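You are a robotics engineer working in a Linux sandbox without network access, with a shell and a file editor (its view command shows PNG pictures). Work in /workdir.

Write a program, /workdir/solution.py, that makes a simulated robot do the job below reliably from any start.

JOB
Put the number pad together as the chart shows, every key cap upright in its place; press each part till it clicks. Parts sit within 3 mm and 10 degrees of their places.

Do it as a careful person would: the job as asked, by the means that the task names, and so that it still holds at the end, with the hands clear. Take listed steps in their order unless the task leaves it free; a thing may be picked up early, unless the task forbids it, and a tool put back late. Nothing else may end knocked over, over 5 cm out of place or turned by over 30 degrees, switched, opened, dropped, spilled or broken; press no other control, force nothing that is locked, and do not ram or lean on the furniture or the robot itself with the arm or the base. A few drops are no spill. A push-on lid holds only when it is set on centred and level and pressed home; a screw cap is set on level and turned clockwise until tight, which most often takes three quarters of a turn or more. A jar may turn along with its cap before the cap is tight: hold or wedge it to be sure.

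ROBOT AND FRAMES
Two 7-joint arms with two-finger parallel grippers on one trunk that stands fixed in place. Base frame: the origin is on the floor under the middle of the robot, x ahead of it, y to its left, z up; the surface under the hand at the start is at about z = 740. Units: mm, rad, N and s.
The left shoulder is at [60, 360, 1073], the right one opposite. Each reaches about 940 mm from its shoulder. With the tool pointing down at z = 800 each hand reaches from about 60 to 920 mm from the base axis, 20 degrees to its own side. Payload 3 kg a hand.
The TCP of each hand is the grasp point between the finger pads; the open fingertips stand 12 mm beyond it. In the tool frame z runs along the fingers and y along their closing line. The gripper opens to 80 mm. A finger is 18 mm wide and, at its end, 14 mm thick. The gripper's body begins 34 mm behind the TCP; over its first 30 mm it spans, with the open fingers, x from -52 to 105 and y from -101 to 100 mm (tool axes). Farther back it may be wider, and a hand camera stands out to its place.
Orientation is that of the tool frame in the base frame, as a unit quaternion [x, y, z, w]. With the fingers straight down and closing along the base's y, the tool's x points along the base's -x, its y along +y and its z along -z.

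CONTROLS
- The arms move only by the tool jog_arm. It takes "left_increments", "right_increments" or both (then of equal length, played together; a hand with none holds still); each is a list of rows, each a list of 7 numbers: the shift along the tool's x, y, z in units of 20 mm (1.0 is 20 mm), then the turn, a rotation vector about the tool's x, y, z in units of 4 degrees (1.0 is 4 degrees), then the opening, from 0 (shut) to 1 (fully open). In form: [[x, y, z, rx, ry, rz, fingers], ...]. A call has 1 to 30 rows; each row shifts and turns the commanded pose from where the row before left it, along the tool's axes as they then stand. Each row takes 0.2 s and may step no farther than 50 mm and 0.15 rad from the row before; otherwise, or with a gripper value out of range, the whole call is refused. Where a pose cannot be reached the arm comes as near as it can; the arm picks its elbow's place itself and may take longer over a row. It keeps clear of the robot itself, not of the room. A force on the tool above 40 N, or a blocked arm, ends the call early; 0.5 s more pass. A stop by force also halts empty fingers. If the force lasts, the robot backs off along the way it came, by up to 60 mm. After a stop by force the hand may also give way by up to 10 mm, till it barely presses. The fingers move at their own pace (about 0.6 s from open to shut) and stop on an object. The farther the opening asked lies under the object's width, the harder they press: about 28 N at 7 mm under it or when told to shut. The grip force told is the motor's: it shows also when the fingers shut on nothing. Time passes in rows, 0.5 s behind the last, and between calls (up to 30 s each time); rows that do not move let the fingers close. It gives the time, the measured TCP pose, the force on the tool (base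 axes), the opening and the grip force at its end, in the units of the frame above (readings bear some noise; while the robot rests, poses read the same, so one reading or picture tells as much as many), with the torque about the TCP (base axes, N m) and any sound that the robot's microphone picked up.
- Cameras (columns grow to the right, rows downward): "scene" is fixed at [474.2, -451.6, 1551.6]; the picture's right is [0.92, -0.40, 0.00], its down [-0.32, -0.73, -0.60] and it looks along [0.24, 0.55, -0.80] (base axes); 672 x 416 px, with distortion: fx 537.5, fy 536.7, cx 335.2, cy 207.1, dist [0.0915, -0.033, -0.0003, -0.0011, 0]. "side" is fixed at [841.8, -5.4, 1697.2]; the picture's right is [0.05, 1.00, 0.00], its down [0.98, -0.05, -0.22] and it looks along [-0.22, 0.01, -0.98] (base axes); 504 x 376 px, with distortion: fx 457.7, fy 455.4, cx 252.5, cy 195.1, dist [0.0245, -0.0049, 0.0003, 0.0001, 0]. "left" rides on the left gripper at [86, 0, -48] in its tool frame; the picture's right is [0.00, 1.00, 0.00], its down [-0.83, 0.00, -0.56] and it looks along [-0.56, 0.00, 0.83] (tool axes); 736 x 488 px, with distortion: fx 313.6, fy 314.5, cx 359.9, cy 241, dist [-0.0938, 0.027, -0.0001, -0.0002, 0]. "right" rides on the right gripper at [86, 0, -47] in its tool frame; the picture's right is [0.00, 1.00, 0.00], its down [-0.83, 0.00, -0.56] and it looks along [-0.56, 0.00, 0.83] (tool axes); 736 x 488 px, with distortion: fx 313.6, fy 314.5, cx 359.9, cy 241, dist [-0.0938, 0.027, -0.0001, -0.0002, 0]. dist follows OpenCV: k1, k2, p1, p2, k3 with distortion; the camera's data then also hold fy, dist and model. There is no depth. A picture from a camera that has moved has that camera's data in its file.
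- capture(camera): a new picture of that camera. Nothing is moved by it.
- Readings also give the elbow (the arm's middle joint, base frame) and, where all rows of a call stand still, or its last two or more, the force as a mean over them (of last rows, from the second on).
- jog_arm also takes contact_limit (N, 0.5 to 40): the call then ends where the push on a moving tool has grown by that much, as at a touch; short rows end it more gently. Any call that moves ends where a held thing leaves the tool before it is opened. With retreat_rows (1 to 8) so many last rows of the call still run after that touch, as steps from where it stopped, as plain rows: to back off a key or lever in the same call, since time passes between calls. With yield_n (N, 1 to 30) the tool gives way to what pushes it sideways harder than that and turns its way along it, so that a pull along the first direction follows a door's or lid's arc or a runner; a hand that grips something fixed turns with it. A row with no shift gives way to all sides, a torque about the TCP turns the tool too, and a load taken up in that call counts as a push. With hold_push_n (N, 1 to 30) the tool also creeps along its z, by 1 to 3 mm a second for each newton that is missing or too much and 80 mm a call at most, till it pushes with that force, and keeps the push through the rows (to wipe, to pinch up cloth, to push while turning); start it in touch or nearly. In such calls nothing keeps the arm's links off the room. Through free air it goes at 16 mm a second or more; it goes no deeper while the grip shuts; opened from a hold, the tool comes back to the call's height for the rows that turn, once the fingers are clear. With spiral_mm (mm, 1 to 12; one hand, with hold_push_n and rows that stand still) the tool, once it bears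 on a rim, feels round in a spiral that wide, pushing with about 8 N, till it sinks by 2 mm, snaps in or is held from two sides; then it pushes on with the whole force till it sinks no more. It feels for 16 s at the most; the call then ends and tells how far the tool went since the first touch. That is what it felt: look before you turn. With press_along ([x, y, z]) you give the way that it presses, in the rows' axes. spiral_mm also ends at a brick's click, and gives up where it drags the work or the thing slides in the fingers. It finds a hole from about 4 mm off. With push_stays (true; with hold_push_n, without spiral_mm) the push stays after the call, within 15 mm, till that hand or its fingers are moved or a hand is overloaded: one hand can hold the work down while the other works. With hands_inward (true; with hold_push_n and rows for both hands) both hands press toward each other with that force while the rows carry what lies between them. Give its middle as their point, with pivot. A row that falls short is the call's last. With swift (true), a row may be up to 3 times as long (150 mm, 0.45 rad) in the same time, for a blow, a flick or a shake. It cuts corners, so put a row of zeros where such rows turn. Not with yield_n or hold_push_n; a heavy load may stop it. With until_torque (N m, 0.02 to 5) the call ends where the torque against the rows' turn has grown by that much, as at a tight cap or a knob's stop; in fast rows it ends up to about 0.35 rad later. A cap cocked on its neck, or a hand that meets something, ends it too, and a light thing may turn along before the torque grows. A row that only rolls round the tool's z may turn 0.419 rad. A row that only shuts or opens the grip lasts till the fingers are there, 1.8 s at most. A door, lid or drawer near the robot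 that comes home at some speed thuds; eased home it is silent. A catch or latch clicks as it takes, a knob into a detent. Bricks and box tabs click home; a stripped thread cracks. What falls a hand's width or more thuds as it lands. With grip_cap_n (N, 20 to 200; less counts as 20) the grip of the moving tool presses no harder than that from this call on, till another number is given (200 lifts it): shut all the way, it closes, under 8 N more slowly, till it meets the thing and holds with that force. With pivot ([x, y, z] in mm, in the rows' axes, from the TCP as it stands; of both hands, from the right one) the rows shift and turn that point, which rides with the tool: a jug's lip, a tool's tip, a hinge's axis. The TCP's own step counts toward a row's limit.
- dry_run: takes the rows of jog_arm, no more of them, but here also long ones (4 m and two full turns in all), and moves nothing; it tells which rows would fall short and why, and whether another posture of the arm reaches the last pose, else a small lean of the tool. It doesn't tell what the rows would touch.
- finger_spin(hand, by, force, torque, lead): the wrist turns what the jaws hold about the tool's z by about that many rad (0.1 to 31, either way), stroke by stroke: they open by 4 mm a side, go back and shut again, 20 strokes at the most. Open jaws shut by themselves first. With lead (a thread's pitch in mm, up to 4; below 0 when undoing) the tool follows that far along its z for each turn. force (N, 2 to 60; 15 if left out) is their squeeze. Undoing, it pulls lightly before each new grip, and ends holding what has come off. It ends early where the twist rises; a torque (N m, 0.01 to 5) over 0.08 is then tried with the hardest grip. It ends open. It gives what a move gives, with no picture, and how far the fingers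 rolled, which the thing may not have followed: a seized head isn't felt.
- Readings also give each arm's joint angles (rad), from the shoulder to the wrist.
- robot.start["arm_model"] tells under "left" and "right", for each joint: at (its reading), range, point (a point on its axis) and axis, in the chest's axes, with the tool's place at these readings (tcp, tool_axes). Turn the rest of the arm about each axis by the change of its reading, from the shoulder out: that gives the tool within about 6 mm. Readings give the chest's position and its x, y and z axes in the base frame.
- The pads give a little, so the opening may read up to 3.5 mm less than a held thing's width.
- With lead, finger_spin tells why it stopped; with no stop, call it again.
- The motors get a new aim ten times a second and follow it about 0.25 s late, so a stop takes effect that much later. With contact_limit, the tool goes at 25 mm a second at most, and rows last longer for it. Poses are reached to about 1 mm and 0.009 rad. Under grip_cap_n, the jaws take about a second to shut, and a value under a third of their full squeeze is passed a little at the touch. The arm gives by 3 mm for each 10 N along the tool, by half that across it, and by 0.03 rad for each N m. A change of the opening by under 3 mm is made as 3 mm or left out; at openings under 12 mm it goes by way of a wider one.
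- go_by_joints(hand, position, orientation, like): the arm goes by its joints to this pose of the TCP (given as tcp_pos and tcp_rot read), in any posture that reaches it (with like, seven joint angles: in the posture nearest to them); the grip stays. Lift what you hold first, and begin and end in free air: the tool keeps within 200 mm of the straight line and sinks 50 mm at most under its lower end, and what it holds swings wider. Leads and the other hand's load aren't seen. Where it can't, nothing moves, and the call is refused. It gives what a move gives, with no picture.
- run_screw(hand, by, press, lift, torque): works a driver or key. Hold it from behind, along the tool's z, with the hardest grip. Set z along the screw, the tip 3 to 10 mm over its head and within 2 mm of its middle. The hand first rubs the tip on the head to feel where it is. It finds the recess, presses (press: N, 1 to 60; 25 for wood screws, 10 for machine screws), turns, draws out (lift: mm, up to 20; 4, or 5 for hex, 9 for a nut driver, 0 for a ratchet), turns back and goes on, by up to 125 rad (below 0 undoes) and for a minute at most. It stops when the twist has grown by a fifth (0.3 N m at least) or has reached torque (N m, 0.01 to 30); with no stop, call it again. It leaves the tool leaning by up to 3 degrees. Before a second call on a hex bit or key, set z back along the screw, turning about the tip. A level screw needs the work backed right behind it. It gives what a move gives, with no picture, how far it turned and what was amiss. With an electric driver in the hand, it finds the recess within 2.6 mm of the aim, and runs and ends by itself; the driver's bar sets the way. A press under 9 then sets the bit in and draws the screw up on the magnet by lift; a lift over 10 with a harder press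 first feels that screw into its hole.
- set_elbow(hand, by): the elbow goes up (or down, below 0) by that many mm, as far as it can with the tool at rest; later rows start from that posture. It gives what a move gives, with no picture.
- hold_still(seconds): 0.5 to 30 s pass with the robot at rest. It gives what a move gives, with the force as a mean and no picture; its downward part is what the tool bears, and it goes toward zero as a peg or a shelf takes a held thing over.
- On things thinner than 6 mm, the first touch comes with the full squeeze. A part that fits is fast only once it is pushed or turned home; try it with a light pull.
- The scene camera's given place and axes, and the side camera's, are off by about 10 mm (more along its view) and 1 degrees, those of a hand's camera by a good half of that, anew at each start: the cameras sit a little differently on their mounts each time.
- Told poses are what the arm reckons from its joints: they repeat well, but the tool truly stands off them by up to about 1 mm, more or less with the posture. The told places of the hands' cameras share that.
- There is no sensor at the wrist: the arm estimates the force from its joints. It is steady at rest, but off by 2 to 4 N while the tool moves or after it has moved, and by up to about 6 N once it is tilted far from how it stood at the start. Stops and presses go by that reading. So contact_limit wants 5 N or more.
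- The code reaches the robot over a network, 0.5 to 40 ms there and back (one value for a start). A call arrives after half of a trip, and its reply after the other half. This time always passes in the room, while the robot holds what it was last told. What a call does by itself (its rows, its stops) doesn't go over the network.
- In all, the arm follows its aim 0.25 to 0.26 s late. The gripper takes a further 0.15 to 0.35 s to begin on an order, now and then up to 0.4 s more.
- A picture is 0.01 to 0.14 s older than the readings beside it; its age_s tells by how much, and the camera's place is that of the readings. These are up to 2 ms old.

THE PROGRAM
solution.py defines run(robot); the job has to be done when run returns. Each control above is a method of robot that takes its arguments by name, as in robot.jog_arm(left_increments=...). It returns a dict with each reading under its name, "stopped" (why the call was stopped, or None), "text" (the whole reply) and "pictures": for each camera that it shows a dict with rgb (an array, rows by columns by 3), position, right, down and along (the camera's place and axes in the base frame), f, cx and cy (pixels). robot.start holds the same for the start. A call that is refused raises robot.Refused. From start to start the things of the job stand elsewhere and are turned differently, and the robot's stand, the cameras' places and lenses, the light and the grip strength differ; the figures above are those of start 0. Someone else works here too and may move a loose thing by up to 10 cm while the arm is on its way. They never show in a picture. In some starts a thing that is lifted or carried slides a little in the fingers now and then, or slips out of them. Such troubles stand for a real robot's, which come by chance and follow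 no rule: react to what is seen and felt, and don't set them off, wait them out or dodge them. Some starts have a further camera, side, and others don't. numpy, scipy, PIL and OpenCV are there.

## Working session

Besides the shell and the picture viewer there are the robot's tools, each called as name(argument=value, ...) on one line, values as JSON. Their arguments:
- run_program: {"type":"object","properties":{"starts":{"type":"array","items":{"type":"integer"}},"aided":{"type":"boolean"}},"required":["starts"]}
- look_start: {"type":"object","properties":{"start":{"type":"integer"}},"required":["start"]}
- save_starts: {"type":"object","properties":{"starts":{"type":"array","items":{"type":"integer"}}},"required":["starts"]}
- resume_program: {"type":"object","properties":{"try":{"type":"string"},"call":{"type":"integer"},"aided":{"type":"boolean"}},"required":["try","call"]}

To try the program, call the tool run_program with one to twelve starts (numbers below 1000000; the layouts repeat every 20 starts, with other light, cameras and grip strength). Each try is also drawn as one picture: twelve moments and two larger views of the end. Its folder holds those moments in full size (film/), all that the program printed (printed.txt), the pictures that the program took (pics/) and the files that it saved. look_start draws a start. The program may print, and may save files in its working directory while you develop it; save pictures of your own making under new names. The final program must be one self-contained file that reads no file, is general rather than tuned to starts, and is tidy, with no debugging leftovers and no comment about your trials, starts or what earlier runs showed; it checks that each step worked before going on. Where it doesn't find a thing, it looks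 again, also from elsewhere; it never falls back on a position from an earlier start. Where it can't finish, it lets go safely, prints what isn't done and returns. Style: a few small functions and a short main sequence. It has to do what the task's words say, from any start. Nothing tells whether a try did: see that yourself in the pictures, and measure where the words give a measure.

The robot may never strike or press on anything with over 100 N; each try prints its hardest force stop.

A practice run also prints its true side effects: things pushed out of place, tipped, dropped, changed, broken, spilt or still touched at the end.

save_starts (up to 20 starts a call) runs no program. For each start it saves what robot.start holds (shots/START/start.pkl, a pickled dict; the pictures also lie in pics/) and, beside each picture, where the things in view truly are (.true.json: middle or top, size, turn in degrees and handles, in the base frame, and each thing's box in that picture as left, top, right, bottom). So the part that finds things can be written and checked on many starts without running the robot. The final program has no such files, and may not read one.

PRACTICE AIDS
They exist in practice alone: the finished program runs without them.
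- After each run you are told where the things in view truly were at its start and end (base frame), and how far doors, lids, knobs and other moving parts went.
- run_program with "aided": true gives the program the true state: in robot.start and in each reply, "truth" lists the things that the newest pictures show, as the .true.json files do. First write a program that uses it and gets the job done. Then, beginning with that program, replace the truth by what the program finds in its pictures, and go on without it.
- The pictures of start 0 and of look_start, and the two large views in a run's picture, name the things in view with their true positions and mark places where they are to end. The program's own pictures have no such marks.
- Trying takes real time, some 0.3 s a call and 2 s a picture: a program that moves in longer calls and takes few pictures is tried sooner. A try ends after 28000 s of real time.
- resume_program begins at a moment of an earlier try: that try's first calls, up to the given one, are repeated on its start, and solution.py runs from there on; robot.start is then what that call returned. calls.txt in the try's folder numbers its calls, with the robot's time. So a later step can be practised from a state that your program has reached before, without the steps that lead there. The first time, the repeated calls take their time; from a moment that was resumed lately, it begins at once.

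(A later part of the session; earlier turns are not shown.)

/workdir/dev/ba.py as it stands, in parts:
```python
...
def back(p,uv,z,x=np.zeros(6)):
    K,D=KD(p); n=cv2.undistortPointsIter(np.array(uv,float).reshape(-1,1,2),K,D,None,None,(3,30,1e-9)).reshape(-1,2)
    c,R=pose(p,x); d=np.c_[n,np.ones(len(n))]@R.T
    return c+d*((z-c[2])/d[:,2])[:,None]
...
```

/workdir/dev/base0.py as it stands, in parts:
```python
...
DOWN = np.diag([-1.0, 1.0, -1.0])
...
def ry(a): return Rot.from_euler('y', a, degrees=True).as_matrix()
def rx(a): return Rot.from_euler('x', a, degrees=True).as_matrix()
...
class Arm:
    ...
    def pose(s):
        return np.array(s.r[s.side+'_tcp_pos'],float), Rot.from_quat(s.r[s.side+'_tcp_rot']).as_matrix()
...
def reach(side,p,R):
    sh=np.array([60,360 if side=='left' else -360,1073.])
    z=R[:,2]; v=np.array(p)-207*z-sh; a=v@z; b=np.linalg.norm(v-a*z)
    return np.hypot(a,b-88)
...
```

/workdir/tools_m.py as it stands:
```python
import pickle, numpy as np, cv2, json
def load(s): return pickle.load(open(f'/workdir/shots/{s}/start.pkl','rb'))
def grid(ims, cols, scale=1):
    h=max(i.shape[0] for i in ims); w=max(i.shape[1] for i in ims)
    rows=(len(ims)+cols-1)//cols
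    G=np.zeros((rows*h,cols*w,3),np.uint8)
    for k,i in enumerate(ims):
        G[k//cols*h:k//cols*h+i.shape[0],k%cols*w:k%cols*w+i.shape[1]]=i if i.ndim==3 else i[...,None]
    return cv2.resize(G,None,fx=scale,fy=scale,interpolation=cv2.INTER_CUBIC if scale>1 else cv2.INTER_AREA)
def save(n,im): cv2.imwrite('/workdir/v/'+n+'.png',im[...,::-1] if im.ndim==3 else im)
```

View /workdir/v/a.png

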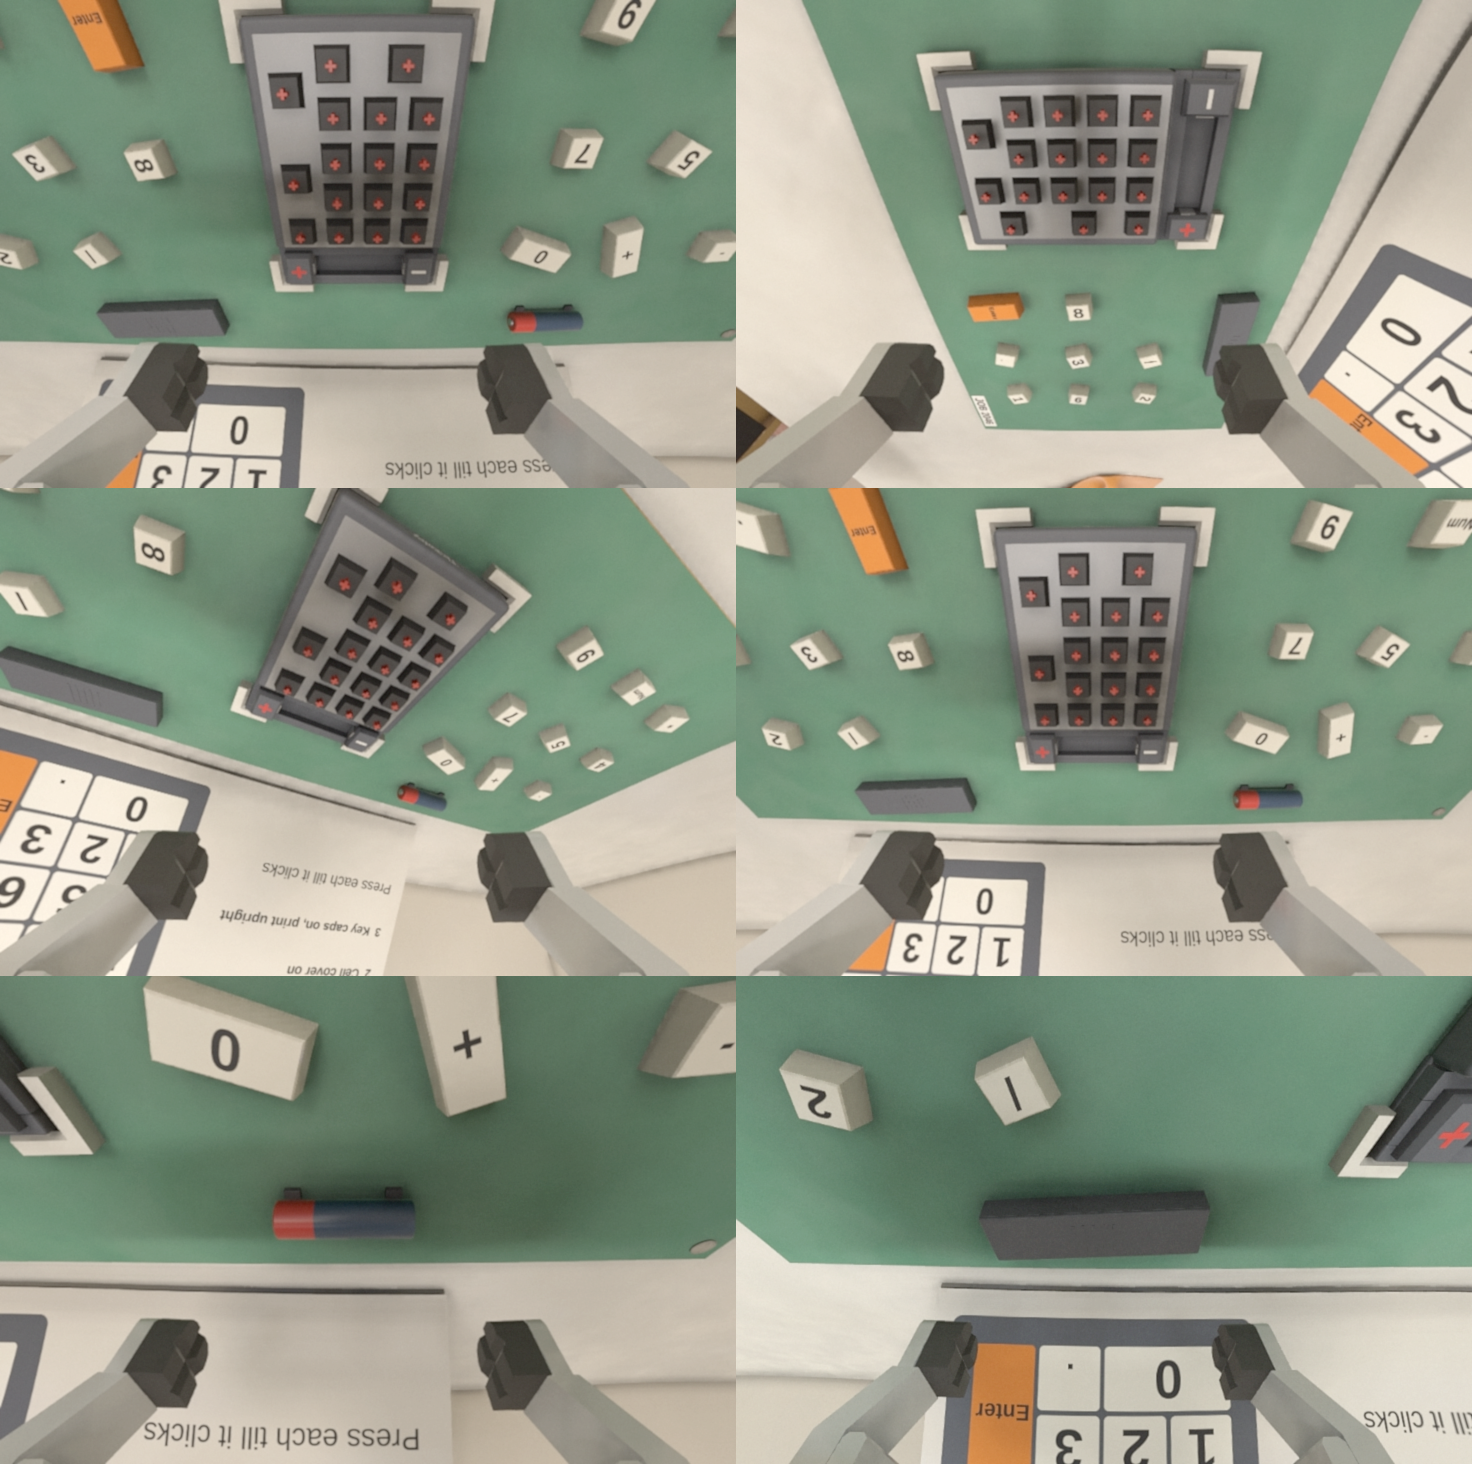

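```bash
cd /workdir/dev; cat > t1.py <<'E'
from ba import *
L=pickle.load(open('/workdir/runs/004_start0/log.pkl','rb'))
x,P=pickle.load(open('/workdir/dev/cal2_left.pkl','rb'))
pic=lambda i:L[i]['cap']['pictures'][L[i]['side']]
def tri(obs):
    A=np.zeros((3,3));b=np.zeros(3)
    for i,uv in obs:
        c,_=pose(pic(i),x); d=back(pic(i),[uv],0,x)[0]-c; d/=np.linalg.norm(d); M=np.eye(3)-np.outer(d,d); A+=M; b+=M@c
    return np.linalg.solve(A,b)
print(tri([(0,(239,430)),(4,(1398-736,328)),(10,(136,808-488)),(12,(985-736,901-488))]))
print(tri([(0,(208,482)),(4,(1449-736,394)),(10,(77,845-488)),(12,(957-736,948-488))]))
print(tri([(0,(160,482)),(4,(1420-736,425)),(10,(34,831-488)),(12,(911-736,948-488))]))
exec(open('base0.py').read())
for side,p in (('left',[849,135,767]),('left',[796,4,772]),('right',[849,-135,766]),('right',[849,-165,766]),('right',[796,4,782]),('right',[796,-26,782])):
    s=1 if side=='left' else -1
    print(side,p)
    for a in (0,4,8,12): print('  fwd',a,[round(reach(side,p,rx(-s*b)@ry(-a)@DOWN),1) for b in (0,5,10,15,20,25)])
print(rx(-10)@DOWN[:,2])
E
python t1.py; python - <<'E'
import pickle
s=pickle.load(open('/workdir/shots/0/start.pkl','rb'))
print(s.keys()); print(s['arm_model']['left']); print(s['pictures']['left']['right'],s['pictures']['left']['position'])
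E
```

```text
[944.73416085 -94.85898211 785.92716906]
[ 972.80966379 -122.34816116  814.98552014]
[ 972.15861591 -158.7283482   815.6328848 ]
left [849, 135, 767]
  fwd 0 [np.float64(739.1), np.float64(734.8), np.float64(731.1), np.float64(728.0), np.float64(725.5), np.float64(723.7)]
  fwd 4 [np.float64(726.5), np.float64(722.2), np.float64(718.6), np.float64(715.6), np.float64(713.2), np.float64(711.5)]
  fwd 8 [np.float64(714.5), np.float64(710.5), np.float64(707.0), np.float64(704.1), np.float64(701.8), np.float64(700.1)]
  fwd 12 [np.float64(703.4), np.float64(699.5), np.float64(696.2), np.float64(693.5), np.float64(691.3), np.float64(689.7)]
left [796, 4, 772]
  fwd 0 [np.float64(735.6), np.float64(728.6), np.float64(722.2), np.float64(716.5), np.float64(711.6), np.float64(707.4)]
  fwd 4 [np.float64(723.7), np.float64(716.8), np.float64(710.6), np.float64(705.1), np.float64(700.4), np.float64(696.3)]
  fwd 8 [np.float64(712.5), np.float64(705.8), np.float64(699.9), np.float64(694.6), np.float64(690.0), np.float64(686.2)]
  fwd 12 [np.float64(702.0), np.float64(695.7), np.float64(690.0), np.float64(685.0), np.float64(680.7), np.float64(677.1)]
right [849, -135, 766]
  fwd 0 [np.float64(739.2), np.float64(734.9), np.float64(731.2), np.float64(728.1), np.float64(725.7), np.float64(723.8)]
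  fwd 4 [np.float64(726.6), np.float64(722.4), np.float64(718.8), np.float64(715.8), np.float64(713.4), np.float64(711.6)]
  fwd 8 [np.float64(714.7), np.float64(710.6), np.float64(707.1), np.float64(704.3), np.float64(702.0), np.float64(700.3)]
  fwd 12 [np.float64(703.6), np.float64(699.7), np.float64(696.4), np.float64(693.7), np.float64(691.5), np.float64(689.9)]
right [849, -165, 766]
  fwd 0 [np.float64(731.6), np.float64(727.9), np.float64(724.7), np.float64(722.2), np.float64(720.3), np.float64(719.0)]
  fwd 4 [np.float64(718.9), np.float64(715.2), np.float64(712.2), np.float64(709.7), np.float64(707.8), np.float64(706.6)]
  fwd 8 [np.float64(706.8), np.float64(703.3), np.float64(700.4), np.float64(698.0), np.float64(696.3), np.float64(695.1)]
  fwd 12 [np.float64(695.6), np.float64(692.3), np.float64(689.5), np.float64(687.3), np.float64(685.6), np.float64(684.5)]
right [796, 4, 782]
  fwd 0 [np.float64(737.9), np.float64(730.6), np.float64(724.0), np.float64(718.1), np.float64(713.0), np.float64(708.5)]
  fwd 4 [np.float64(725.9), np.float64(718.9), np.float64(712.4), np.float64(706.7), np.float64(701.7), np.float64(697.4)]
  fwd 8 [np.float64(714.6), np.float64(707.8), np.float64(701.6), np.float64(696.1), np.float64(691.3), np.float64(687.3)]
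  fwd 12 [np.float64(704.1), np.float64(697.5), np.float64(691.6), np.float64(686.4), np.float64(681.9), np.float64(678.1)]
right [796, -26, 782]
  fwd 0 [np.float64(725.1), np.float64(718.4), np.float64(712.3), np.float64(706.9), np.float64(702.2), np.float64(698.3)]
  fwd 4 [np.float64(713.0), np.float64(706.4), np.float64(700.5), np.float64(695.3), np.float64(690.7), np.float64(686.9)]
  fwd 8 [np.float64(701.5), np.float64(695.2), np.float64(689.5), np.float64(684.5), np.float64(680.1), np.float64(676.5)]
  fwd 12 [np.float64(690.8), np.float64(684.7), np.float64(679.3), np.float64(674.5), np.float64(670.5), np.float64(667.0)]
[ 0.         -0.17364818 -0.98480775]
dict_keys(['stopped', 'text', 'time_s', 'left_tcp_pos', 'left_tcp_rot', 'left_force', 'left_wrist_torque', 'left_finger_gap', 'left_finger_force', 'left_joint angles', 'left_elbow', 'right_tcp_pos', 'right_tcp_rot', 'right_force', 'right_wrist_torque', 'right_finger_gap', 'right_finger_force', 'right_joint angles', 'right_elbow', 'chest position', 'chest axes', 'pictures', 'arm_model'])
{'at': [0.13352, -0.11414, 0.11467, 2.17416, 0.01466, 1.08123, 0.23841], 'range': [[-2.86234, 2.86234], [-1.72788, 1.72788], [-2.86234, 2.86234], [0.10472, 3.03687], [-2.86234, 2.86234], [-0.57596, 3.12414], [-3.64774, 2.07694]], 'point': [[60.0, 360.0, 0.0], [60.0, 360.0, 0.0], [24.3, 364.8, 313.9], [103.8, 344.6, 323.3], [470.3, 253.5, 215.4], [470.3, 253.5, 215.4], [555.7, 232.5, 108.3]], 'axis': [[0.0, 0.0, -1.0], [0.1331, 0.9911, 0.0], [0.1128, -0.0152, -0.9935], [0.2449, 0.9695, 0.013], [-0.857, 0.2101, 0.4706], [0.2382, 0.9712, 0.0001], [0.0003, -0.0002, 1.0]], 'slides': [False, False, False, False, False, False, False], 'tcp': [555.7, 232.6, 8.3], 'tool_axes': [[-1.0, 0.0021, 0.0003], [0.0021, 1.0, 0.0002], [-0.0003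, 0.0002, -1.0]]}
[3.3e-03 1.0e+00 1.0e-04] [ 470.   232.2 1128.6]
```

```bash
cd /workdir; cat > dev/base1.py <<'E'
import numpy as np, pickle, cv2
from scipy.spatial.transform import Rotation as Rot
np.set_printoptions(suppress=True)
DOWN = np.diag([-1.0, 1.0, -1.0])
def rz(a): return Rot.from_euler('z', a, degrees=True).as_matrix()
def ry(a): return Rot.from_euler('y', a, degrees=True).as_matrix()
def rx(a): return Rot.from_euler('x', a, degrees=True).as_matrix()
LOG=[]
class Arm:
    def __init__(s, robot, side):
        s.robot, s.side = robot, side
        s.r = robot.start if side+'_tcp_pos' in robot.start else robot.hold_still(seconds=0.5)
        s.g = min(80,s.r[side+'_finger_gap'])
        s.sync()
    def sync(s): s.p, s.R = s.pose()
    def pose(s):
        return np.array(s.r[s.side+'_tcp_pos'],float), Rot.from_quat(s.r[s.side+'_tcp_rot']).as_matrix()
    def rows(s, p, R, g, step=30, n=None):
        rv = Rot.from_matrix(s.R.T@R).as_rotvec()
        if n is None: n = max(1,int(np.ceil(max(np.linalg.norm(p-s.p)/step, np.linalg.norm(rv)/0.12))))
        d=(p-s.p)/n; out=[]; Rc=s.R
        for i in range(n):
            out.append([*(Rc.T@d/20), *(np.degrees(rv)/n/4), g/80]); Rc=Rc@Rot.from_rotvec(rv/n).as_matrix()
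        s.p,s.R,s.g=np.array(p,float),R,g
        return [[float(x) for x in r] for r in out]
    def go(s,p=None,R=None,g=None,step=30,n=None,still=0,sync=False,**kw):
        p=s.p if p is None else np.array(p,float); R=s.R if R is None else R; g=s.g if g is None else g
        if sync: s.sync()
        rows=s.rows(p,R,g,step,n)+[[0,0,0,0,0,0,g/80]]*still
        for i in range(0,len(rows),30):
            s.r=s.robot.jog_arm(**{s.side+'_increments':rows[i:i+30]},**kw)
            if s.r['stopped']: break
        mp,mR=s.pose()
        if s.r['stopped'] and 'commanded pose is now' in s.r['stopped']: s.p,s.R=mp,mR
        print(s.side[0],np.round(p,1),'g',round(g,1),'err',np.round(mp-p,1),np.round(np.degrees(Rot.from_matrix(mR@R.T).as_rotvec()),1),'F',s.r[s.side+'_force'],'gap',s.r[s.side+'_finger_gap'],s.r[s.side+'_finger_force'],'t',s.r['time_s'],s.r['stopped'] or '',[l for l in s.r['text'].split('\n') if not l.startswith(('left','right','chest','time','stop'))] or '')
        return s.r
    def shot(s,tag=''):
        r=s.robot.capture(camera=s.side)
        LOG.append(dict(tag=tag,side=s.side,cap=r,arm={k:v for k,v in s.r.items() if k!='pictures'}))
        return r
def dump(): pickle.dump(LOG,open('log.pkl','wb'))
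def reach(side,p,R):
    sh=np.array([60,360 if side=='left' else -360,1073.])
    z=R[:,2]; v=np.array(p)-207*z-sh; a=v@z; b=np.linalg.norm(v-a*z)
    return np.hypot(a,b-88)
def truth(r,name):
    for t in r['truth']:
        if name in t['name']: print('   TRUTH',t)
def stem(row,col): return np.array([729.32+(2-row)*19.05,4.3+(1.5-col)*19.05,0])
E
cp dev/base1.py solution.py; cat >> solution.py <<'E'

def run(robot):
    L=Arm(robot,'left'); R=Arm(robot,'right')
    O=ry(-9)@rz(-90)@DOWN; z=O[:,2]
    c=np.array([849,135,757.])-9.3*z
    L.go([750,135,850],O,g=22,grip_cap_n=20)
    L.go(c-40*z,sync=True); truth(L.shot('hover'),'cell')
    L.go(c-15*z,sync=True)
    L.go(c,sync=True,n=6,contact_limit=6)
    L.go(g=0,n=1,still=5); truth(L.shot('grip'),'cell')
    L.go(c-50*z,step=15); truth(L.shot('up'),'cell')
    b=np.array([795.9,4.2,760.])-9.3*z
    L.go(b+[0,0,45],sync=True); truth(L.shot('over'),'cell')
    R.go([700,-170,830],rz(90)@DOWN)
    R.go([780,-150,815],ry(-5)@rz(90)@DOWN)
    L.go(b+[0,0,25],sync=True)
    L.go(b+[0,0,18],sync=True)
    for h in range(15,-3,-2):
        r=L.go(b+[0,0,h],n=2,still=1)
        if r['left_force'][2]>5: break
    truth(L.shot('low'),'cell'); R.shot('side')
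    L.go(L.p+[0,0,3]); L.go(g=19,n=1,still=3); truth(L.shot('open'),'cell')
    L.go(b+[0,0,45]); truth(L.shot('up'),'cell'); R.shot('side')
    O=rx(-10)@ry(-6)@DOWN
    R.go([700,-250,900])
    L.go([795,4,815],O,g=0,sync=True)
    tip=lambda h:np.array([795.9,4.2,h])-O@np.array([9,0,12.])*0-O@np.array([0,-14,12.])
    print(O@np.array([0,-14,12.]),O@np.array([0,14,12.]),O@np.array([9,0,12.]))
    low=min([O@np.array([x,y,12.]) for x in(-9,9) for y in (-14,14)],key=lambda v:v[2])
    low[0]=(O@np.array([0,0,12.]))[0]
    t=np.array([795.9,4.2,0])-low
    L.go(t+[0,0,777],sync=True,still=3)
    for h in np.arange(775,752,-1.5):
        r=L.go(t+[0,0,h],n=2,still=1)
        if r['left_force'][2]>20: break
    L.go(t+[0,0,810]); L.go(g=40); truth(L.shot('up'),'cell')
    dump()
E
```

```text
(no output)
```

run_program(starts=[0], aided=true)

```text
start 0: the program ran to its end; ended at 54 s after 50 calls; force stops 0; side effects: none; picture: runs/012_start0/film.png
truly, at the start (base frame, mm): penlight cell middle [849.0, 135.0, 757.0], turned -90.0 degrees; cell cover middle [849.0, -135.0, 755.0], turned -86.0 degrees; key cap middle [672.0, 168.0, 755.0], turned -92.0 degrees; key cap middle [789.0, -157.0, 755.0], turned -68.0 degrees; key cap middle [674.0, 222.0, 755.0], turned -68.0 degrees; key cap middle [787.0, 226.0, 755.0], turned -85.0 degrees; key cap middle [728.0, 113.0, 755.0], turned -89.0 degrees; key cap middle [734.0, -100.0, 755.0], turned 6.0 degrees; key cap middle [673.0, 110.0, 755.0], turned -101.0 degrees; key cap middle [729.0, 227.0, 755.0], turned -82.0 degrees; key cap middle [730.0, 169.0, 755.0], turned -112.0 degrees; key cap middle [729.0, -216.0, 755.0], turned -10.0 degrees; key cap middle [673.0, -216.0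, 755.0], turned -75.0 degrees; key cap middle [790.0, -215.0, 755.0], turned -108.0 degrees; key cap middle [731.0, -157.0, 755.0], turned -74.0 degrees; wide key cap middle [790.0, 111.0, 755.0], turned -109.0 degrees
truly, at the end (base frame, mm): penlight cell middle [797.0, 5.0, 760.0], turned -90.0 degrees; cell cover middle [849.0, -135.0, 755.0], turned -86.0 degrees; key cap middle [672.0, 168.0, 755.0], turned -92.0 degrees; key cap middle [789.0, -157.0, 755.0], turned -68.0 degrees; key cap middle [674.0, 222.0, 755.0], turned -68.0 degrees; key cap middle [787.0, 226.0, 755.0], turned -85.0 degrees; key cap middle [728.0, 113.0, 755.0], turned -89.0 degrees; key cap middle [734.0, -100.0, 755.0], turned 6.0 degrees; key cap middle [673.0, 110.0, 755.0], turned -101.0 degrees; key cap middle [729.0, 227.0, 755.0], turned -82.0 degrees; key cap middle [730.0, 169.0, 755.0], turned -112.0 degrees; key cap middle [729.0, -216.0, 755.0], turned -10.0 degrees; key cap middle [673.0, -216.0, 755.0], turned -75.0 degrees; key cap middle [790.0, -215.0, 755.0], turned -108.0 degrees; key cap middle [731.0, -157.0, 755.0], turned -74.0 degrees; wide key cap middle [790.0, 111.0, 755.0], turned -109.0 degrees
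 
l [795.   4. 815.] g 0 err [ 0.3 -0.4  0.3] [-0.4  0.3  0.2] F [0.5, 1.1, 0.0] gap 0.0 0.0 t 33.1  
[  1.25434156 -15.85967152  -9.32187999] [  1.25434156  11.71494556 -14.18402896] [ -7.6963555   -2.23572357 -12.67941845]
l [794.6  -7.4 792.1] g 0 err [-0.3 -0.  -0.1] [0.  0.1 0. ] F [-1.2, 0.4, 0.4] gap 0.0 0.0 t 34.4  
l [794.6  -7.4 790.1] g 0 err [-0.3  0.3 -0.2] [0.  0.1 0. ] F [-0.3, 0.2, 0.3] gap 0.0 0.1 t 35.5  
l [794.6  -7.4 788.6] g 0 err [-0.3  0.4  0.5] [0.  0.1 0. ] F [1.4, 0.6, 1.4] gap 0.0 0.1 t 36.6  
l [794.6  -7.4 787.1] g 0 err [-0.2  0.2  0.7] [0.  0.1 0. ] F [-0.1, -0.4, 2.4] gap 0.0 0.2 t 37.7  
l [794.6  -7.4 785.6] g 0 err [-0.1  0.1  1.3] [0.1 0.1 0. ] F [-0.5, 1.0, 3.7] gap 0.0 0.1 t 38.9  
l [794.6  -7.4 784.1] g 0 err [-0.   0.1  2.6] [0.1 0.1 0. ] F [-0.6, 1.1, 5.3] gap 0.0 0.0 t 40.0  
l [794.6  -7.4 782.6] g 0 err [ 0.3 -0.   3.4] [0.1 0.  0.1] F [0.0, 1.4, 5.8] gap 0.0 0.1 t 41.1  
l [794.6  -7.4 781.1] g 0 err [ 0.9 -0.   3.8] [ 0.1 -0.2 -0. ] F [0.2, -0.8, 6.7] gap 0.0 0.1 t 42.2  
l [794.6  -7.4 779.6] g 0 err [ 0.3 -0.4  3.3] [ 0.1 -0.2 -0. ] F [0.1, -1.4, 5.5] gap 0.0 0.1 t 43.3  
l [794.6  -7.4 778.1] g 0 err [ 0.1 -0.4  3.2] [ 0.2 -0.1  0.1] F [-1.6, 0.8, 5.6] gap 0.0 0.0 t 44.5  ['heard: snap']
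l [794.6  -7.4 776.6] g 0 err [ 0.1 -0.3  4.6] [ 0.1 -0.2  0.1] F [0.0, -0.4, 7.9] gap 0.0 0.0 t 45.6  
l [794.6  -7.4 775.1] g 0 err [-0.  -0.3  6. ] [ 0.1 -0.3  0.1] F [-0.7, -0.2, 9.4] gap 0.0 0.1 t 46.7  
l [794.6  -7.4 773.6] g 0 err [ 0.1 -0.3  7.5] [ 0.2 -0.3  0.1] F [-2.6, 0.6, 12.0] gap 0.0 0.1 t 47.8  
l [794.6  -7.4 772.1] g 0 err [ 0.2 -0.4  9. ] [ 0.2 -0.3  0.1] F [-3.5, 1.1, 13.7] gap 0.0 0.0 t 48.9  
l [794.6  -7.4 770.6] g 0 err [ 0.6 -0.4 10.5] [ 0.2 -0.4  0.2] F [-4.1, 1.4, 14.8] gap 0.0 0.0 t 50.0  
l [794.6  -7.4 769.1] g 0 err [ 1.4 -0.5 11.9] [ 0.3 -0.4  0.2] F [-2.4, 1.2, 16.8] gap 0.0 0.0 t 51.2  
l [794.6  -7.4 767.6] g 0 err [ 1.6 -0.6 13.4] [ 0.3 -0.4  0.2] F [-3.2, 1.5, 18.0] gap 0.0 0.0 t 52.3  
l [794.6  -7.4 825.1] g 0 err [-1.2 -0.4  0.7] [0.1 0.  0.1] F [-0.7, 1.2, -1.9] gap 0.0 0.0 t 53.2  
l [794.6  -7.4 825.1] g 40 err [-0.9 -0.4  1.4] [ 0.1 -0.1  0.1] F [-0.5, -0.6, -1.8] gap 40.0 0.1 t 54.3  
   TRUTH {'name': 'penlight cell', 'centre': [797.0, 5.0, 760.0], 'size': [50.0, 14.0, 14.0], 'yaw': -90.0, 'tilt': 9, 'foot_top_z': [752.0, 768.0]}
   TRUTH {'name': 'cell cover', 'centre': [849.0, -135.0, 755.0], 'size': [88.0, 27.0, 11.0], 'yaw': -86.0, 'tilt': 0, 'foot_top_z': [750.0, 761.0]}
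```

```bash
cd /workdir; head -42 runs/012_start0/printed.txt | cut -c1-230; python -c "
from tools_m import *
L=pickle.load(open('runs/012_start0/log.pkl','rb'))
print([(i,e['tag'],e['side'][0]) for i,e in enumerate(L)])
pic=lambda i:L[i]['cap']['pictures'][L[i]['side']]['rgb']
g=lambda im:(255*(im/255.)**0.7).astype(np.uint8)
save('a',grid([g(pic(i)[150:488,170:560]) for i in (0,1,3,4,5,6,7,8,9)],3,1.25))
"
```

```text
l [750. 135. 850.] g 22 err [-0.3  0.7  0.4] [ 0.  -0.1 -0.3] F [-1.0, 0.8, 0.3] gap 21.7 0.1 t 3.4  
l [841.3 135.  805.7] g 22 err [ 0.5  0.2 -1.1] [-0.   0.2  0.3] F [-0.7, -0.2, -0.1] gap 21.7 0.1 t 4.8  
   TRUTH {'name': 'penlight cell', 'centre': [849.0, 135.0, 757.0], 'size': [50.0, 14.0, 14.0], 'yaw': -90.0, 'tilt': 0, 'foot_top_z': [750.0, 764.0]}
   TRUTH {'name': 'cell cover', 'centre': [849.0, -135.0, 755.0], 'size': [88.0, 27.0, 11.0], 'yaw': -86.0, 'tilt': 0, 'foot_top_z': [750.0, 761.0]}
l [845.2 135.  781. ] g 22 err [-0.3 -0.3  0.1] [ 0.   0.1 -0.2] F [-0.9, 0.2, 0.9] gap 21.7 0.1 t 5.7  
l [847.5 135.  766.2] g 22 err [-0.   0.1  0.3] [ 0.   0.1 -0.2] F [-0.4, 0.5, -0.1] gap 21.7 0.0 t 7.5  
l [847.5 135.  766.2] g 0 err [-0.   0.2  0.5] [ 0.   0.1 -0.2] F [0.1, -0.2, -0.1] gap 13.0 17.2 t 9.6  
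   TRUTH {'name': 'penlight cell', 'centre': [849.0, 135.0, 757.0], 'size': [50.0, 14.0, 14.0], 'yaw': -90.0, 'tilt': 0, 'foot_top_z': [750.0, 764.0]}
   TRUTH {'name': 'cell cover', 'centre': [849.0, -135.0, 755.0], 'size': [88.0, 27.0, 11.0], 'yaw': -86.0, 'tilt': 0, 'foot_top_z': [750.0, 761.0]}
l [839.7 135.  815.6] g 0 err [-0.4  0.6 -0.1] [ 0.   0.1 -0.2] F [-0.4, 0.3, -0.4] gap 13.0 16.8 t 10.9  
   TRUTH {'name': 'penlight cell', 'centre': [841.0, 135.0, 806.0], 'size': [50.0, 14.0, 14.0], 'yaw': -90.0, 'tilt': 0, 'foot_top_z': [799.0, 813.0]}
   TRUTH {'name': 'cell cover', 'centre': [849.0, -135.0, 755.0], 'size': [88.0, 27.0, 11.0], 'yaw': -86.0, 'tilt': 0, 'foot_top_z': [750.0, 761.0]}
l [794.4   4.2 814.2] g 0 err [ 1.  -0.3  0. ] [ 0.3 -0.2  0. ] F [-0.6, 2.1, -0.3] gap 13.0 17.1 t 12.5  
   TRUTH {'name': 'penlight cell', 'centre': [797.0, 4.0, 805.0], 'size': [50.0, 14.0, 14.0], 'yaw': -90.0, 'tilt': 0, 'foot_top_z': [798.0, 812.0]}
   TRUTH {'name': 'cell cover', 'centre': [849.0, -135.0, 755.0], 'size': [88.0, 27.0, 11.0], 'yaw': -86.0, 'tilt': 0, 'foot_top_z': [750.0, 761.0]}
r [ 700. -170.  830.] g 80 err [0.  0.6 0.3] [-0.2  0.1  0.2] F [1.6, -0.8, 0.6] gap 80.0 0.1 t 15.8  
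r [ 780. -150.  815.] g 80 err [0.6 0.5 0.3] [0.1 0.1 0.2] F [1.4, -1.0, 1.3] gap 80.0 0.1 t 17.3  
l [794.4   4.2 794.2] g 0 err [ 0.3 -0.1  0.2] [-0.3 -0.1 -0. ] F [-1.4, -0.4, -1.3] gap 13.0 17.0 t 18.1  
l [794.4   4.2 787.2] g 0 err [-0.5 -0.5 -0.2] [-0.3 -0.1  0.1] F [0.1, 0.7, 0.4] gap 13.0 15.9 t 18.9  
l [794.4   4.2 784.2] g 0 err [-0.5 -0.1 -0.1] [-0.3 -0.1 -0. ] F [0.3, -0.1, 1.8] gap 13.0 17.3 t 20.0  
l [794.4   4.2 782.2] g 0 err [-0.5 -0.2 -0.2] [-0.3 -0.1 -0. ] F [-0.7, -0.2, 0.1] gap 13.0 17.0 t 21.1  
l [794.4   4.2 780.2] g 0 err [-0.4 -0.1 -0.1] [-0.2 -0.  -0. ] F [-1.1, -0.2, 1.0] gap 13.0 16.8 t 22.2  
l [794.4   4.2 778.2] g 0 err [-0.4 -0.1  1.8] [-0.3 -0.   0.1] F [-2.2, 0.4, 4.0] gap 13.0 16.5 t 23.4  
l [794.4   4.2 776.2] g 0 err [-0.3 -0.1  3.8] [-0.2  0.1  0.1] F [-3.9, 1.1, 6.9] gap 13.0 16.3 t 24.5  
   TRUTH {'name': 'penlight cell', 'centre': [796.0, 4.0, 771.0], 'size': [50.0, 14.0, 14.0], 'yaw': -90.0, 'tilt': 0, 'foot_top_z': [763.0, 778.0]}
   TRUTH {'name': 'cell cover', 'centre': [849.0, -135.0, 755.0], 'size': [88.0, 27.0, 11.0], 'yaw': -86.0, 'tilt': 0, 'foot_top_z': [750.0, 761.0]}
l [794.4   4.2 779.2] g 0 err [-0.4 -0.1  0.9] [-0.3 -0.   0.1] F [-1.4, -0.1, 3.2] gap 13.0 16.3 t 25.3  
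l [794.4   4.2 779.2] g 19 err [ 0.5 -0.2  1.6] [ 0.1 -0.3  0.1] F [2.8, 0.3, 3.8] gap 18.4 0.0 t 27.0  
   TRUTH {'name': 'penlight cell', 'centre': [796.0, 5.0, 766.0], 'size': [50.0, 14.0, 14.0], 'yaw': -90.0, 'tilt': 4, 'foot_top_z': [758.0, 775.0]}
   TRUTH {'name': 'cell cover', 'centre': [849.0, -135.0, 755.0], 'size': [88.0, 27.0, 11.0], 'yaw': -86.0, 'tilt': 0, 'foot_top_z': [750.0, 761.0]}
l [794.4   4.2 814.2] g 19 err [-0.8  0.  -1.1] [ 0.2 -0.2  0. ] F [-0.3, -0.4, -1.7] gap 19.0 0.0 t 27.9  
   TRUTH {'name': 'penlight cell', 'centre': [797.0, 5.0, 766.0], 'size': [50.0, 14.0, 14.0], 'yaw': -90.0, 'tilt': 4, 'foot_top_z': [757.0, 774.0]}
   TRUTH {'name': 'cell cover', 'centre': [849.0, -135.0, 755.0], 'size': [88.0, 27.0, 11.0], 'yaw': -86.0, 'tilt': 0, 'foot_top_z': [750.0, 761.0]}
r [ 700. -250.  900.] g 80 err [0.7 0.1 0.4] [ 0.2 -0.2  0.2] F [2.1, -0.1, -1.4] gap 80.0 0.1 t 29.7  
l [795.   4. 815.] g 0 err [ 0.3 -0.4  0.3] [-0.4  0.3  0.2] F [0.5, 1.1, 0.0] gap 0.0 0.0 t 33.1  
[  1.25434156 -15.85967152  -9.32187999] [  1.25434156  11.71494556 -14.18402896] [ -7.6963555   -2.23572357 -12.67941845]
l [794.6  -7.4 792.1] g 0 err [-0.3 -0.  -0.1] [0.  0.1 0. ] F [-1.2, 0.4, 0.4] gap 0.0 0.0 t 34.4  
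l [794.6  -7.4 790.1] g 0 err [-0.3  0.3 -0.2] [0.  0.1 0. ] F [-0.3, 0.2, 0.3] gap 0.0 0.1 t 35.5  
l [794.6  -7.4 788.6] g 0 err [-0.3  0.4  0.5] [0.  0.1 0. ] F [1.4, 0.6, 1.4] gap 0.0 0.1 t 36.6  
l [794.6  -7.4 787.1] g 0 err [-0.2  0.2  0.7] [0.  0.1 0. ] F [-0.1, -0.4, 2.4] gap 0.0 0.2 t 37.7  
l [794.6  -7.4 785.6] g 0 err [-0.1  0.1  1.3] [0.1 0.1 0. ] F [-0.5, 1.0, 3.7] gap 0.0 0.1 t 38.9  
l [794.6  -7.4 784.1] g 0 err [-0.   0.1  2.6] [0.1 0.1 0. ] F [-0.6, 1.1, 5.3] gap 0.0 0.0 t 40.0  
[(0, 'hover', 'l'), (1, 'grip', 'l'), (2, 'up', 'l'), (3, 'over', 'l'), (4, 'low', 'l'), (5, 'side', 'r'), (6, 'open', 'l'), (7, 'up', 'l'), (8, 'side', 'r'), (9, 'up', 'l')]
```

View /workdir/v/a.png

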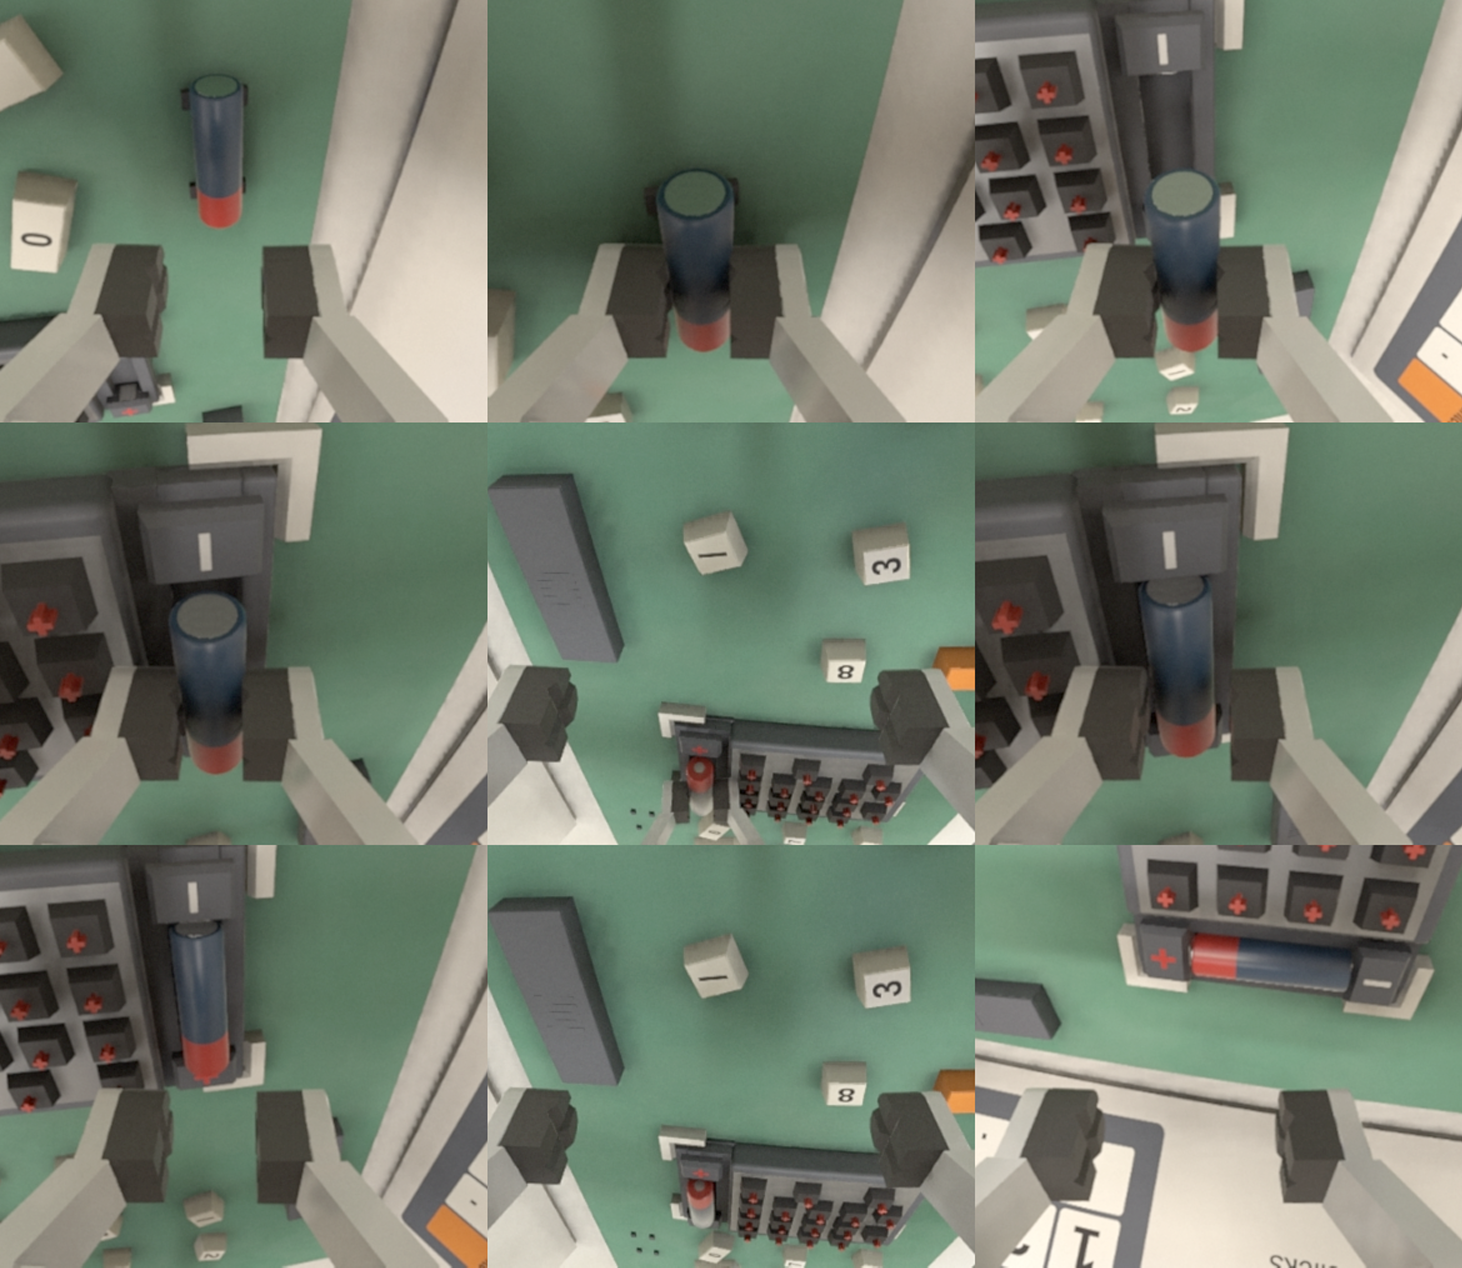

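```bash
cd /workdir; tail -3 runs/012_start0/calls.txt; cp dev/base1.py solution.py; cat >> solution.py <<'E'

def run(robot):
    L=Arm(robot,'left'); R=Arm(robot,'right')
    L.go([600,250,950],DOWN)
    O=ry(-6.5)@rx(10)@rz(94)@DOWN; z=O[:,2]
    off=rz(4)@np.array([0,-15,0.])
    c=np.array([849,-135,755.])+off-12*z
    R.go([780,-150,850],O,g=37,grip_cap_n=20)
    R.go(c-40*z,sync=True); truth(R.shot('hover'),'cover')
    R.go(c-15*z,sync=True)
    R.go(c,sync=True,n=6,contact_limit=6)
    R.go(g=0,n=1,still=5); truth(R.shot('grip'),'cover')
    R.go(c-50*z,step=15); truth(R.shot('up'),'cover')
    O=ry(-2.5)@rx(10)@rz(90)@DOWN; z=O[:,2]
    b=np.array([796.3,4.5,764.])+[0,-15,0]-12*z
    R.go(b+[0,0,45],O,sync=True); truth(R.shot('over'),'cover')
    L.go([700,170,830],rz(-90)@DOWN)
    L.go([780,150,815],ry(-5)@rz(-90)@DOWN)
    R.go(b+[0,0,25],sync=True)
    R.go(b+[0,0,18],sync=True)
    for h in range(15,-3,-2):
        r=R.go(b+[0,0,h],n=2,still=1)
        if r['right_force'][2]>3.5: break
    truth(R.shot('low'),'cover'); L.shot('side')
    R.go(R.p+[0,0,3]); R.go(g=32,n=1,still=3); truth(R.shot('open'),'cover')
    R.go(b+[0,0,45]); truth(R.shot('up'),'cover'); L.shot('side')
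    O=rx(10)@ry(-6)@DOWN
    L.go([700,250,900])
    R.go([795,4,815],O,g=0,sync=True)
    low=min([O@np.array([x,y,12.]) for x in(-9,9) for y in (-14,14)],key=lambda v:v[2])
    low[0]=(O@np.array([0,0,12.]))[0]
    t=np.array([796.3,4.5,0])-low
    R.go(t+[0,0,780],sync=True,still=3)
    for h in np.arange(778,752,-1.5):
        r=R.go(t+[0,0,h],n=2,still=1)
        if r['right_force'][2]>20: break
    R.go(t+[0,0,810]); R.go(g=40); truth(R.shot('up'),'cover')
    dump()
E
```

```text
48 53.2 s jog_arm
49 54.3 s jog_arm
50 54.4 s capture
```

resume_program(try="012_start0", call=59, aided=true)

```text
refused: call: 1 to 50 in that try
```

resume_program(try="012_start0", call=49, aided=true)

```text
start 0: the program ran to its end; ended at 111 s after 52 calls; force stops 0; side effects: none; picture: runs/013_start0/film.png
truly, at the start (base frame, mm): penlight cell middle [849.0, 135.0, 757.0], turned -90.0 degrees; cell cover middle [849.0, -135.0, 755.0], turned -86.0 degrees; key cap middle [672.0, 168.0, 755.0], turned -92.0 degrees; key cap middle [789.0, -157.0, 755.0], turned -68.0 degrees; key cap middle [674.0, 222.0, 755.0], turned -68.0 degrees; key cap middle [787.0, 226.0, 755.0], turned -85.0 degrees; key cap middle [728.0, 113.0, 755.0], turned -89.0 degrees; key cap middle [734.0, -100.0, 755.0], turned 6.0 degrees; key cap middle [673.0, 110.0, 755.0], turned -101.0 degrees; key cap middle [729.0, 227.0, 755.0], turned -82.0 degrees; key cap middle [730.0, 169.0, 755.0], turned -112.0 degrees; key cap middle [729.0, -216.0, 755.0], turned -10.0 degrees; key cap middle [673.0, -216.0, 755.0], turned -75.0 degrees; key cap middle [790.0, -215.0, 755.0], turned -108.0 degrees; key cap middle [731.0, -157.0, 755.0], turned -74.0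 degrees; wide key cap middle [790.0, 111.0, 755.0], turned -109.0 degrees
truly, at the end (base frame, mm): penlight cell middle [796.0, 5.0, 760.0], turned -90.0 degrees; cell cover middle [796.0, 5.0, 765.0], turned -90.0 degrees; key cap middle [672.0, 168.0, 755.0], turned -92.0 degrees; key cap middle [789.0, -157.0, 755.0], turned -68.0 degrees; key cap middle [674.0, 222.0, 755.0], turned -68.0 degrees; key cap middle [787.0, 226.0, 755.0], turned -85.0 degrees; key cap middle [728.0, 113.0, 755.0], turned -89.0 degrees; key cap middle [734.0, -100.0, 755.0], turned 6.0 degrees; key cap middle [673.0, 110.0, 755.0], turned -101.0 degrees; key cap middle [729.0, 227.0, 755.0], turned -82.0 degrees; key cap middle [730.0, 169.0, 755.0], turned -112.0 degrees; key cap middle [729.0, -216.0, 755.0], turned -10.0 degrees; key cap middle [673.0, -216.0, 755.0], turned -75.0 degrees; key cap middle [790.0, -215.0, 755.0], turned -108.0 degrees; key cap middle [731.0, -157.0, 755.0], turned -74.0 degrees; wide key cap middle [790.0, 111.0, 755.0], turned -109.0 degrees
 'foot_top_z': [760.0, 771.0]}
l [700. 250. 900.] g 40.0 err [ 0.5  0.1 -0.2] [ 0.  -0.  -0.1] F [-0.4, -0.9, 0.2] gap 40.0 0.1 t 85.0  
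r [795.   4. 815.] g 0 err [ 0.1 -0.5  0.3] [ 0.   0.5 -0.4] F [0.9, 0.6, -0.5] gap 0.0 20.0 t 88.3  
r [795.   16.1 795.1] g 0 err [-0.1  0.2 -0.2] [-0.  -0.4  0.3] F [-0.1, 0.2, 1.5] gap 0.0 20.4 t 89.7  
r [795.   16.1 793.1] g 0 err [-0.   0.2 -0.6] [-0.  -0.4  0.3] F [0.6, 0.0, 1.1] gap 0.0 20.0 t 90.8  
r [795.   16.1 791.6] g 0 err [-0.1  0.2  0.3] [-0.  -0.4  0.3] F [-2.0, -1.4, 1.6] gap 0.0 20.7 t 91.9  
r [795.   16.1 790.1] g 0 err [-0.   0.1  0.2] [-0.  -0.4  0.3] F [-0.5, -1.0, -0.1] gap 0.0 20.6 t 93.0  
r [795.   16.1 788.6] g 0 err [0.1 0.1 0.5] [-0.  -0.4  0.3] F [0.1, -0.4, -0.3] gap 0.0 20.7 t 94.2  
r [795.   16.1 787.1] g 0 err [-0.1  0.1 -0.3] [-0.  -0.4  0.3] F [1.0, -1.5, -1.5] gap 0.0 20.0 t 95.3  
r [795.   16.1 785.6] g 0 err [0.3 0.2 0.4] [-0.  -0.4  0.3] F [2.3, -1.0, -0.1] gap 0.0 20.4 t 96.4  
r [795.   16.1 784.1] g 0 err [0.5 0.2 1.5] [-0.  -0.4  0.3] F [2.3, -1.1, 1.6] gap 0.0 20.6 t 97.5  
r [795.   16.1 782.6] g 0 err [0.3 0.3 2.4] [-0.  -0.3  0.1] F [1.3, -1.3, 3.2] gap 0.0 20.7 t 98.6  
r [795.   16.1 781.1] g 0 err [0.3 0.4 3.5] [-0.  -0.4  0.3] F [1.0, -0.9, 5.6] gap 0.0 20.1 t 99.7  
r [795.   16.1 779.6] g 0 err [0.2 0.8 4.5] [ 0.1 -0.5  0.3] F [2.4, -1.2, 7.2] gap 0.0 20.5 t 100.9  
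r [795.   16.1 778.1] g 0 err [0.3 1.  5.7] [-0.  -0.5  0.1] F [-0.2, -2.2, 8.8] gap 0.0 20.8 t 102.0  
r [795.   16.1 776.6] g 0 err [0.4 1.1 7. ] [-0.  -0.5  0.1] F [-1.9, -2.7, 10.2] gap 0.0 19.8 t 103.1  
r [795.   16.1 775.1] g 0 err [0.3 1.1 8. ] [ 0.1 -0.6  0.1] F [0.6, -0.4, 13.0] gap 0.0 20.7 t 104.2  
r [795.   16.1 773.6] g 0 err [0.2 0.9 9. ] [-0.  -0.3  0.1] F [-6.3, -3.7, 15.7] gap 0.0 21.1 t 105.3  ['heard: snap']
r [795.   16.1 772.1] g 0 err [ 0.3  0.9 10.5] [-0.1 -0.5  0.1] F [-3.8, -3.6, 16.8] gap 0.0 20.7 t 106.5  
r [795.   16.1 770.6] g 0 err [ 0.3  0.7 11.9] [-0.1 -0.5  0.1] F [-6.1, -4.8, 19.5] gap 0.0 20.2 t 107.6  
r [795.   16.1 769.1] g 0 err [ 0.4  0.8 13.3] [-0.1 -0.5  0.1] F [-7.2, -5.3, 20.9] gap 0.0 21.1 t 108.7  
r [795.   16.1 825.1] g 0 err [-0.7  1.2  1. ] [-0.  -0.4  0.3] F [0.4, -1.4, -0.4] gap 0.0 20.4 t 109.8  
r [795.   16.1 825.1] g 40 err [-0.6  1.2  1.1] [-0.  -0.4  0.3] F [0.6, -1.1, -0.3] gap 40.0 0.2 t 111.1  
   TRUTH {'name': 'cell cover', 'centre': [796.0, 5.0, 765.0], 'size': [88.0, 27.0, 11.0], 'yaw': -90.0, 'tilt': 0, 'foot_top_z': [759.0, 770.0]}
```

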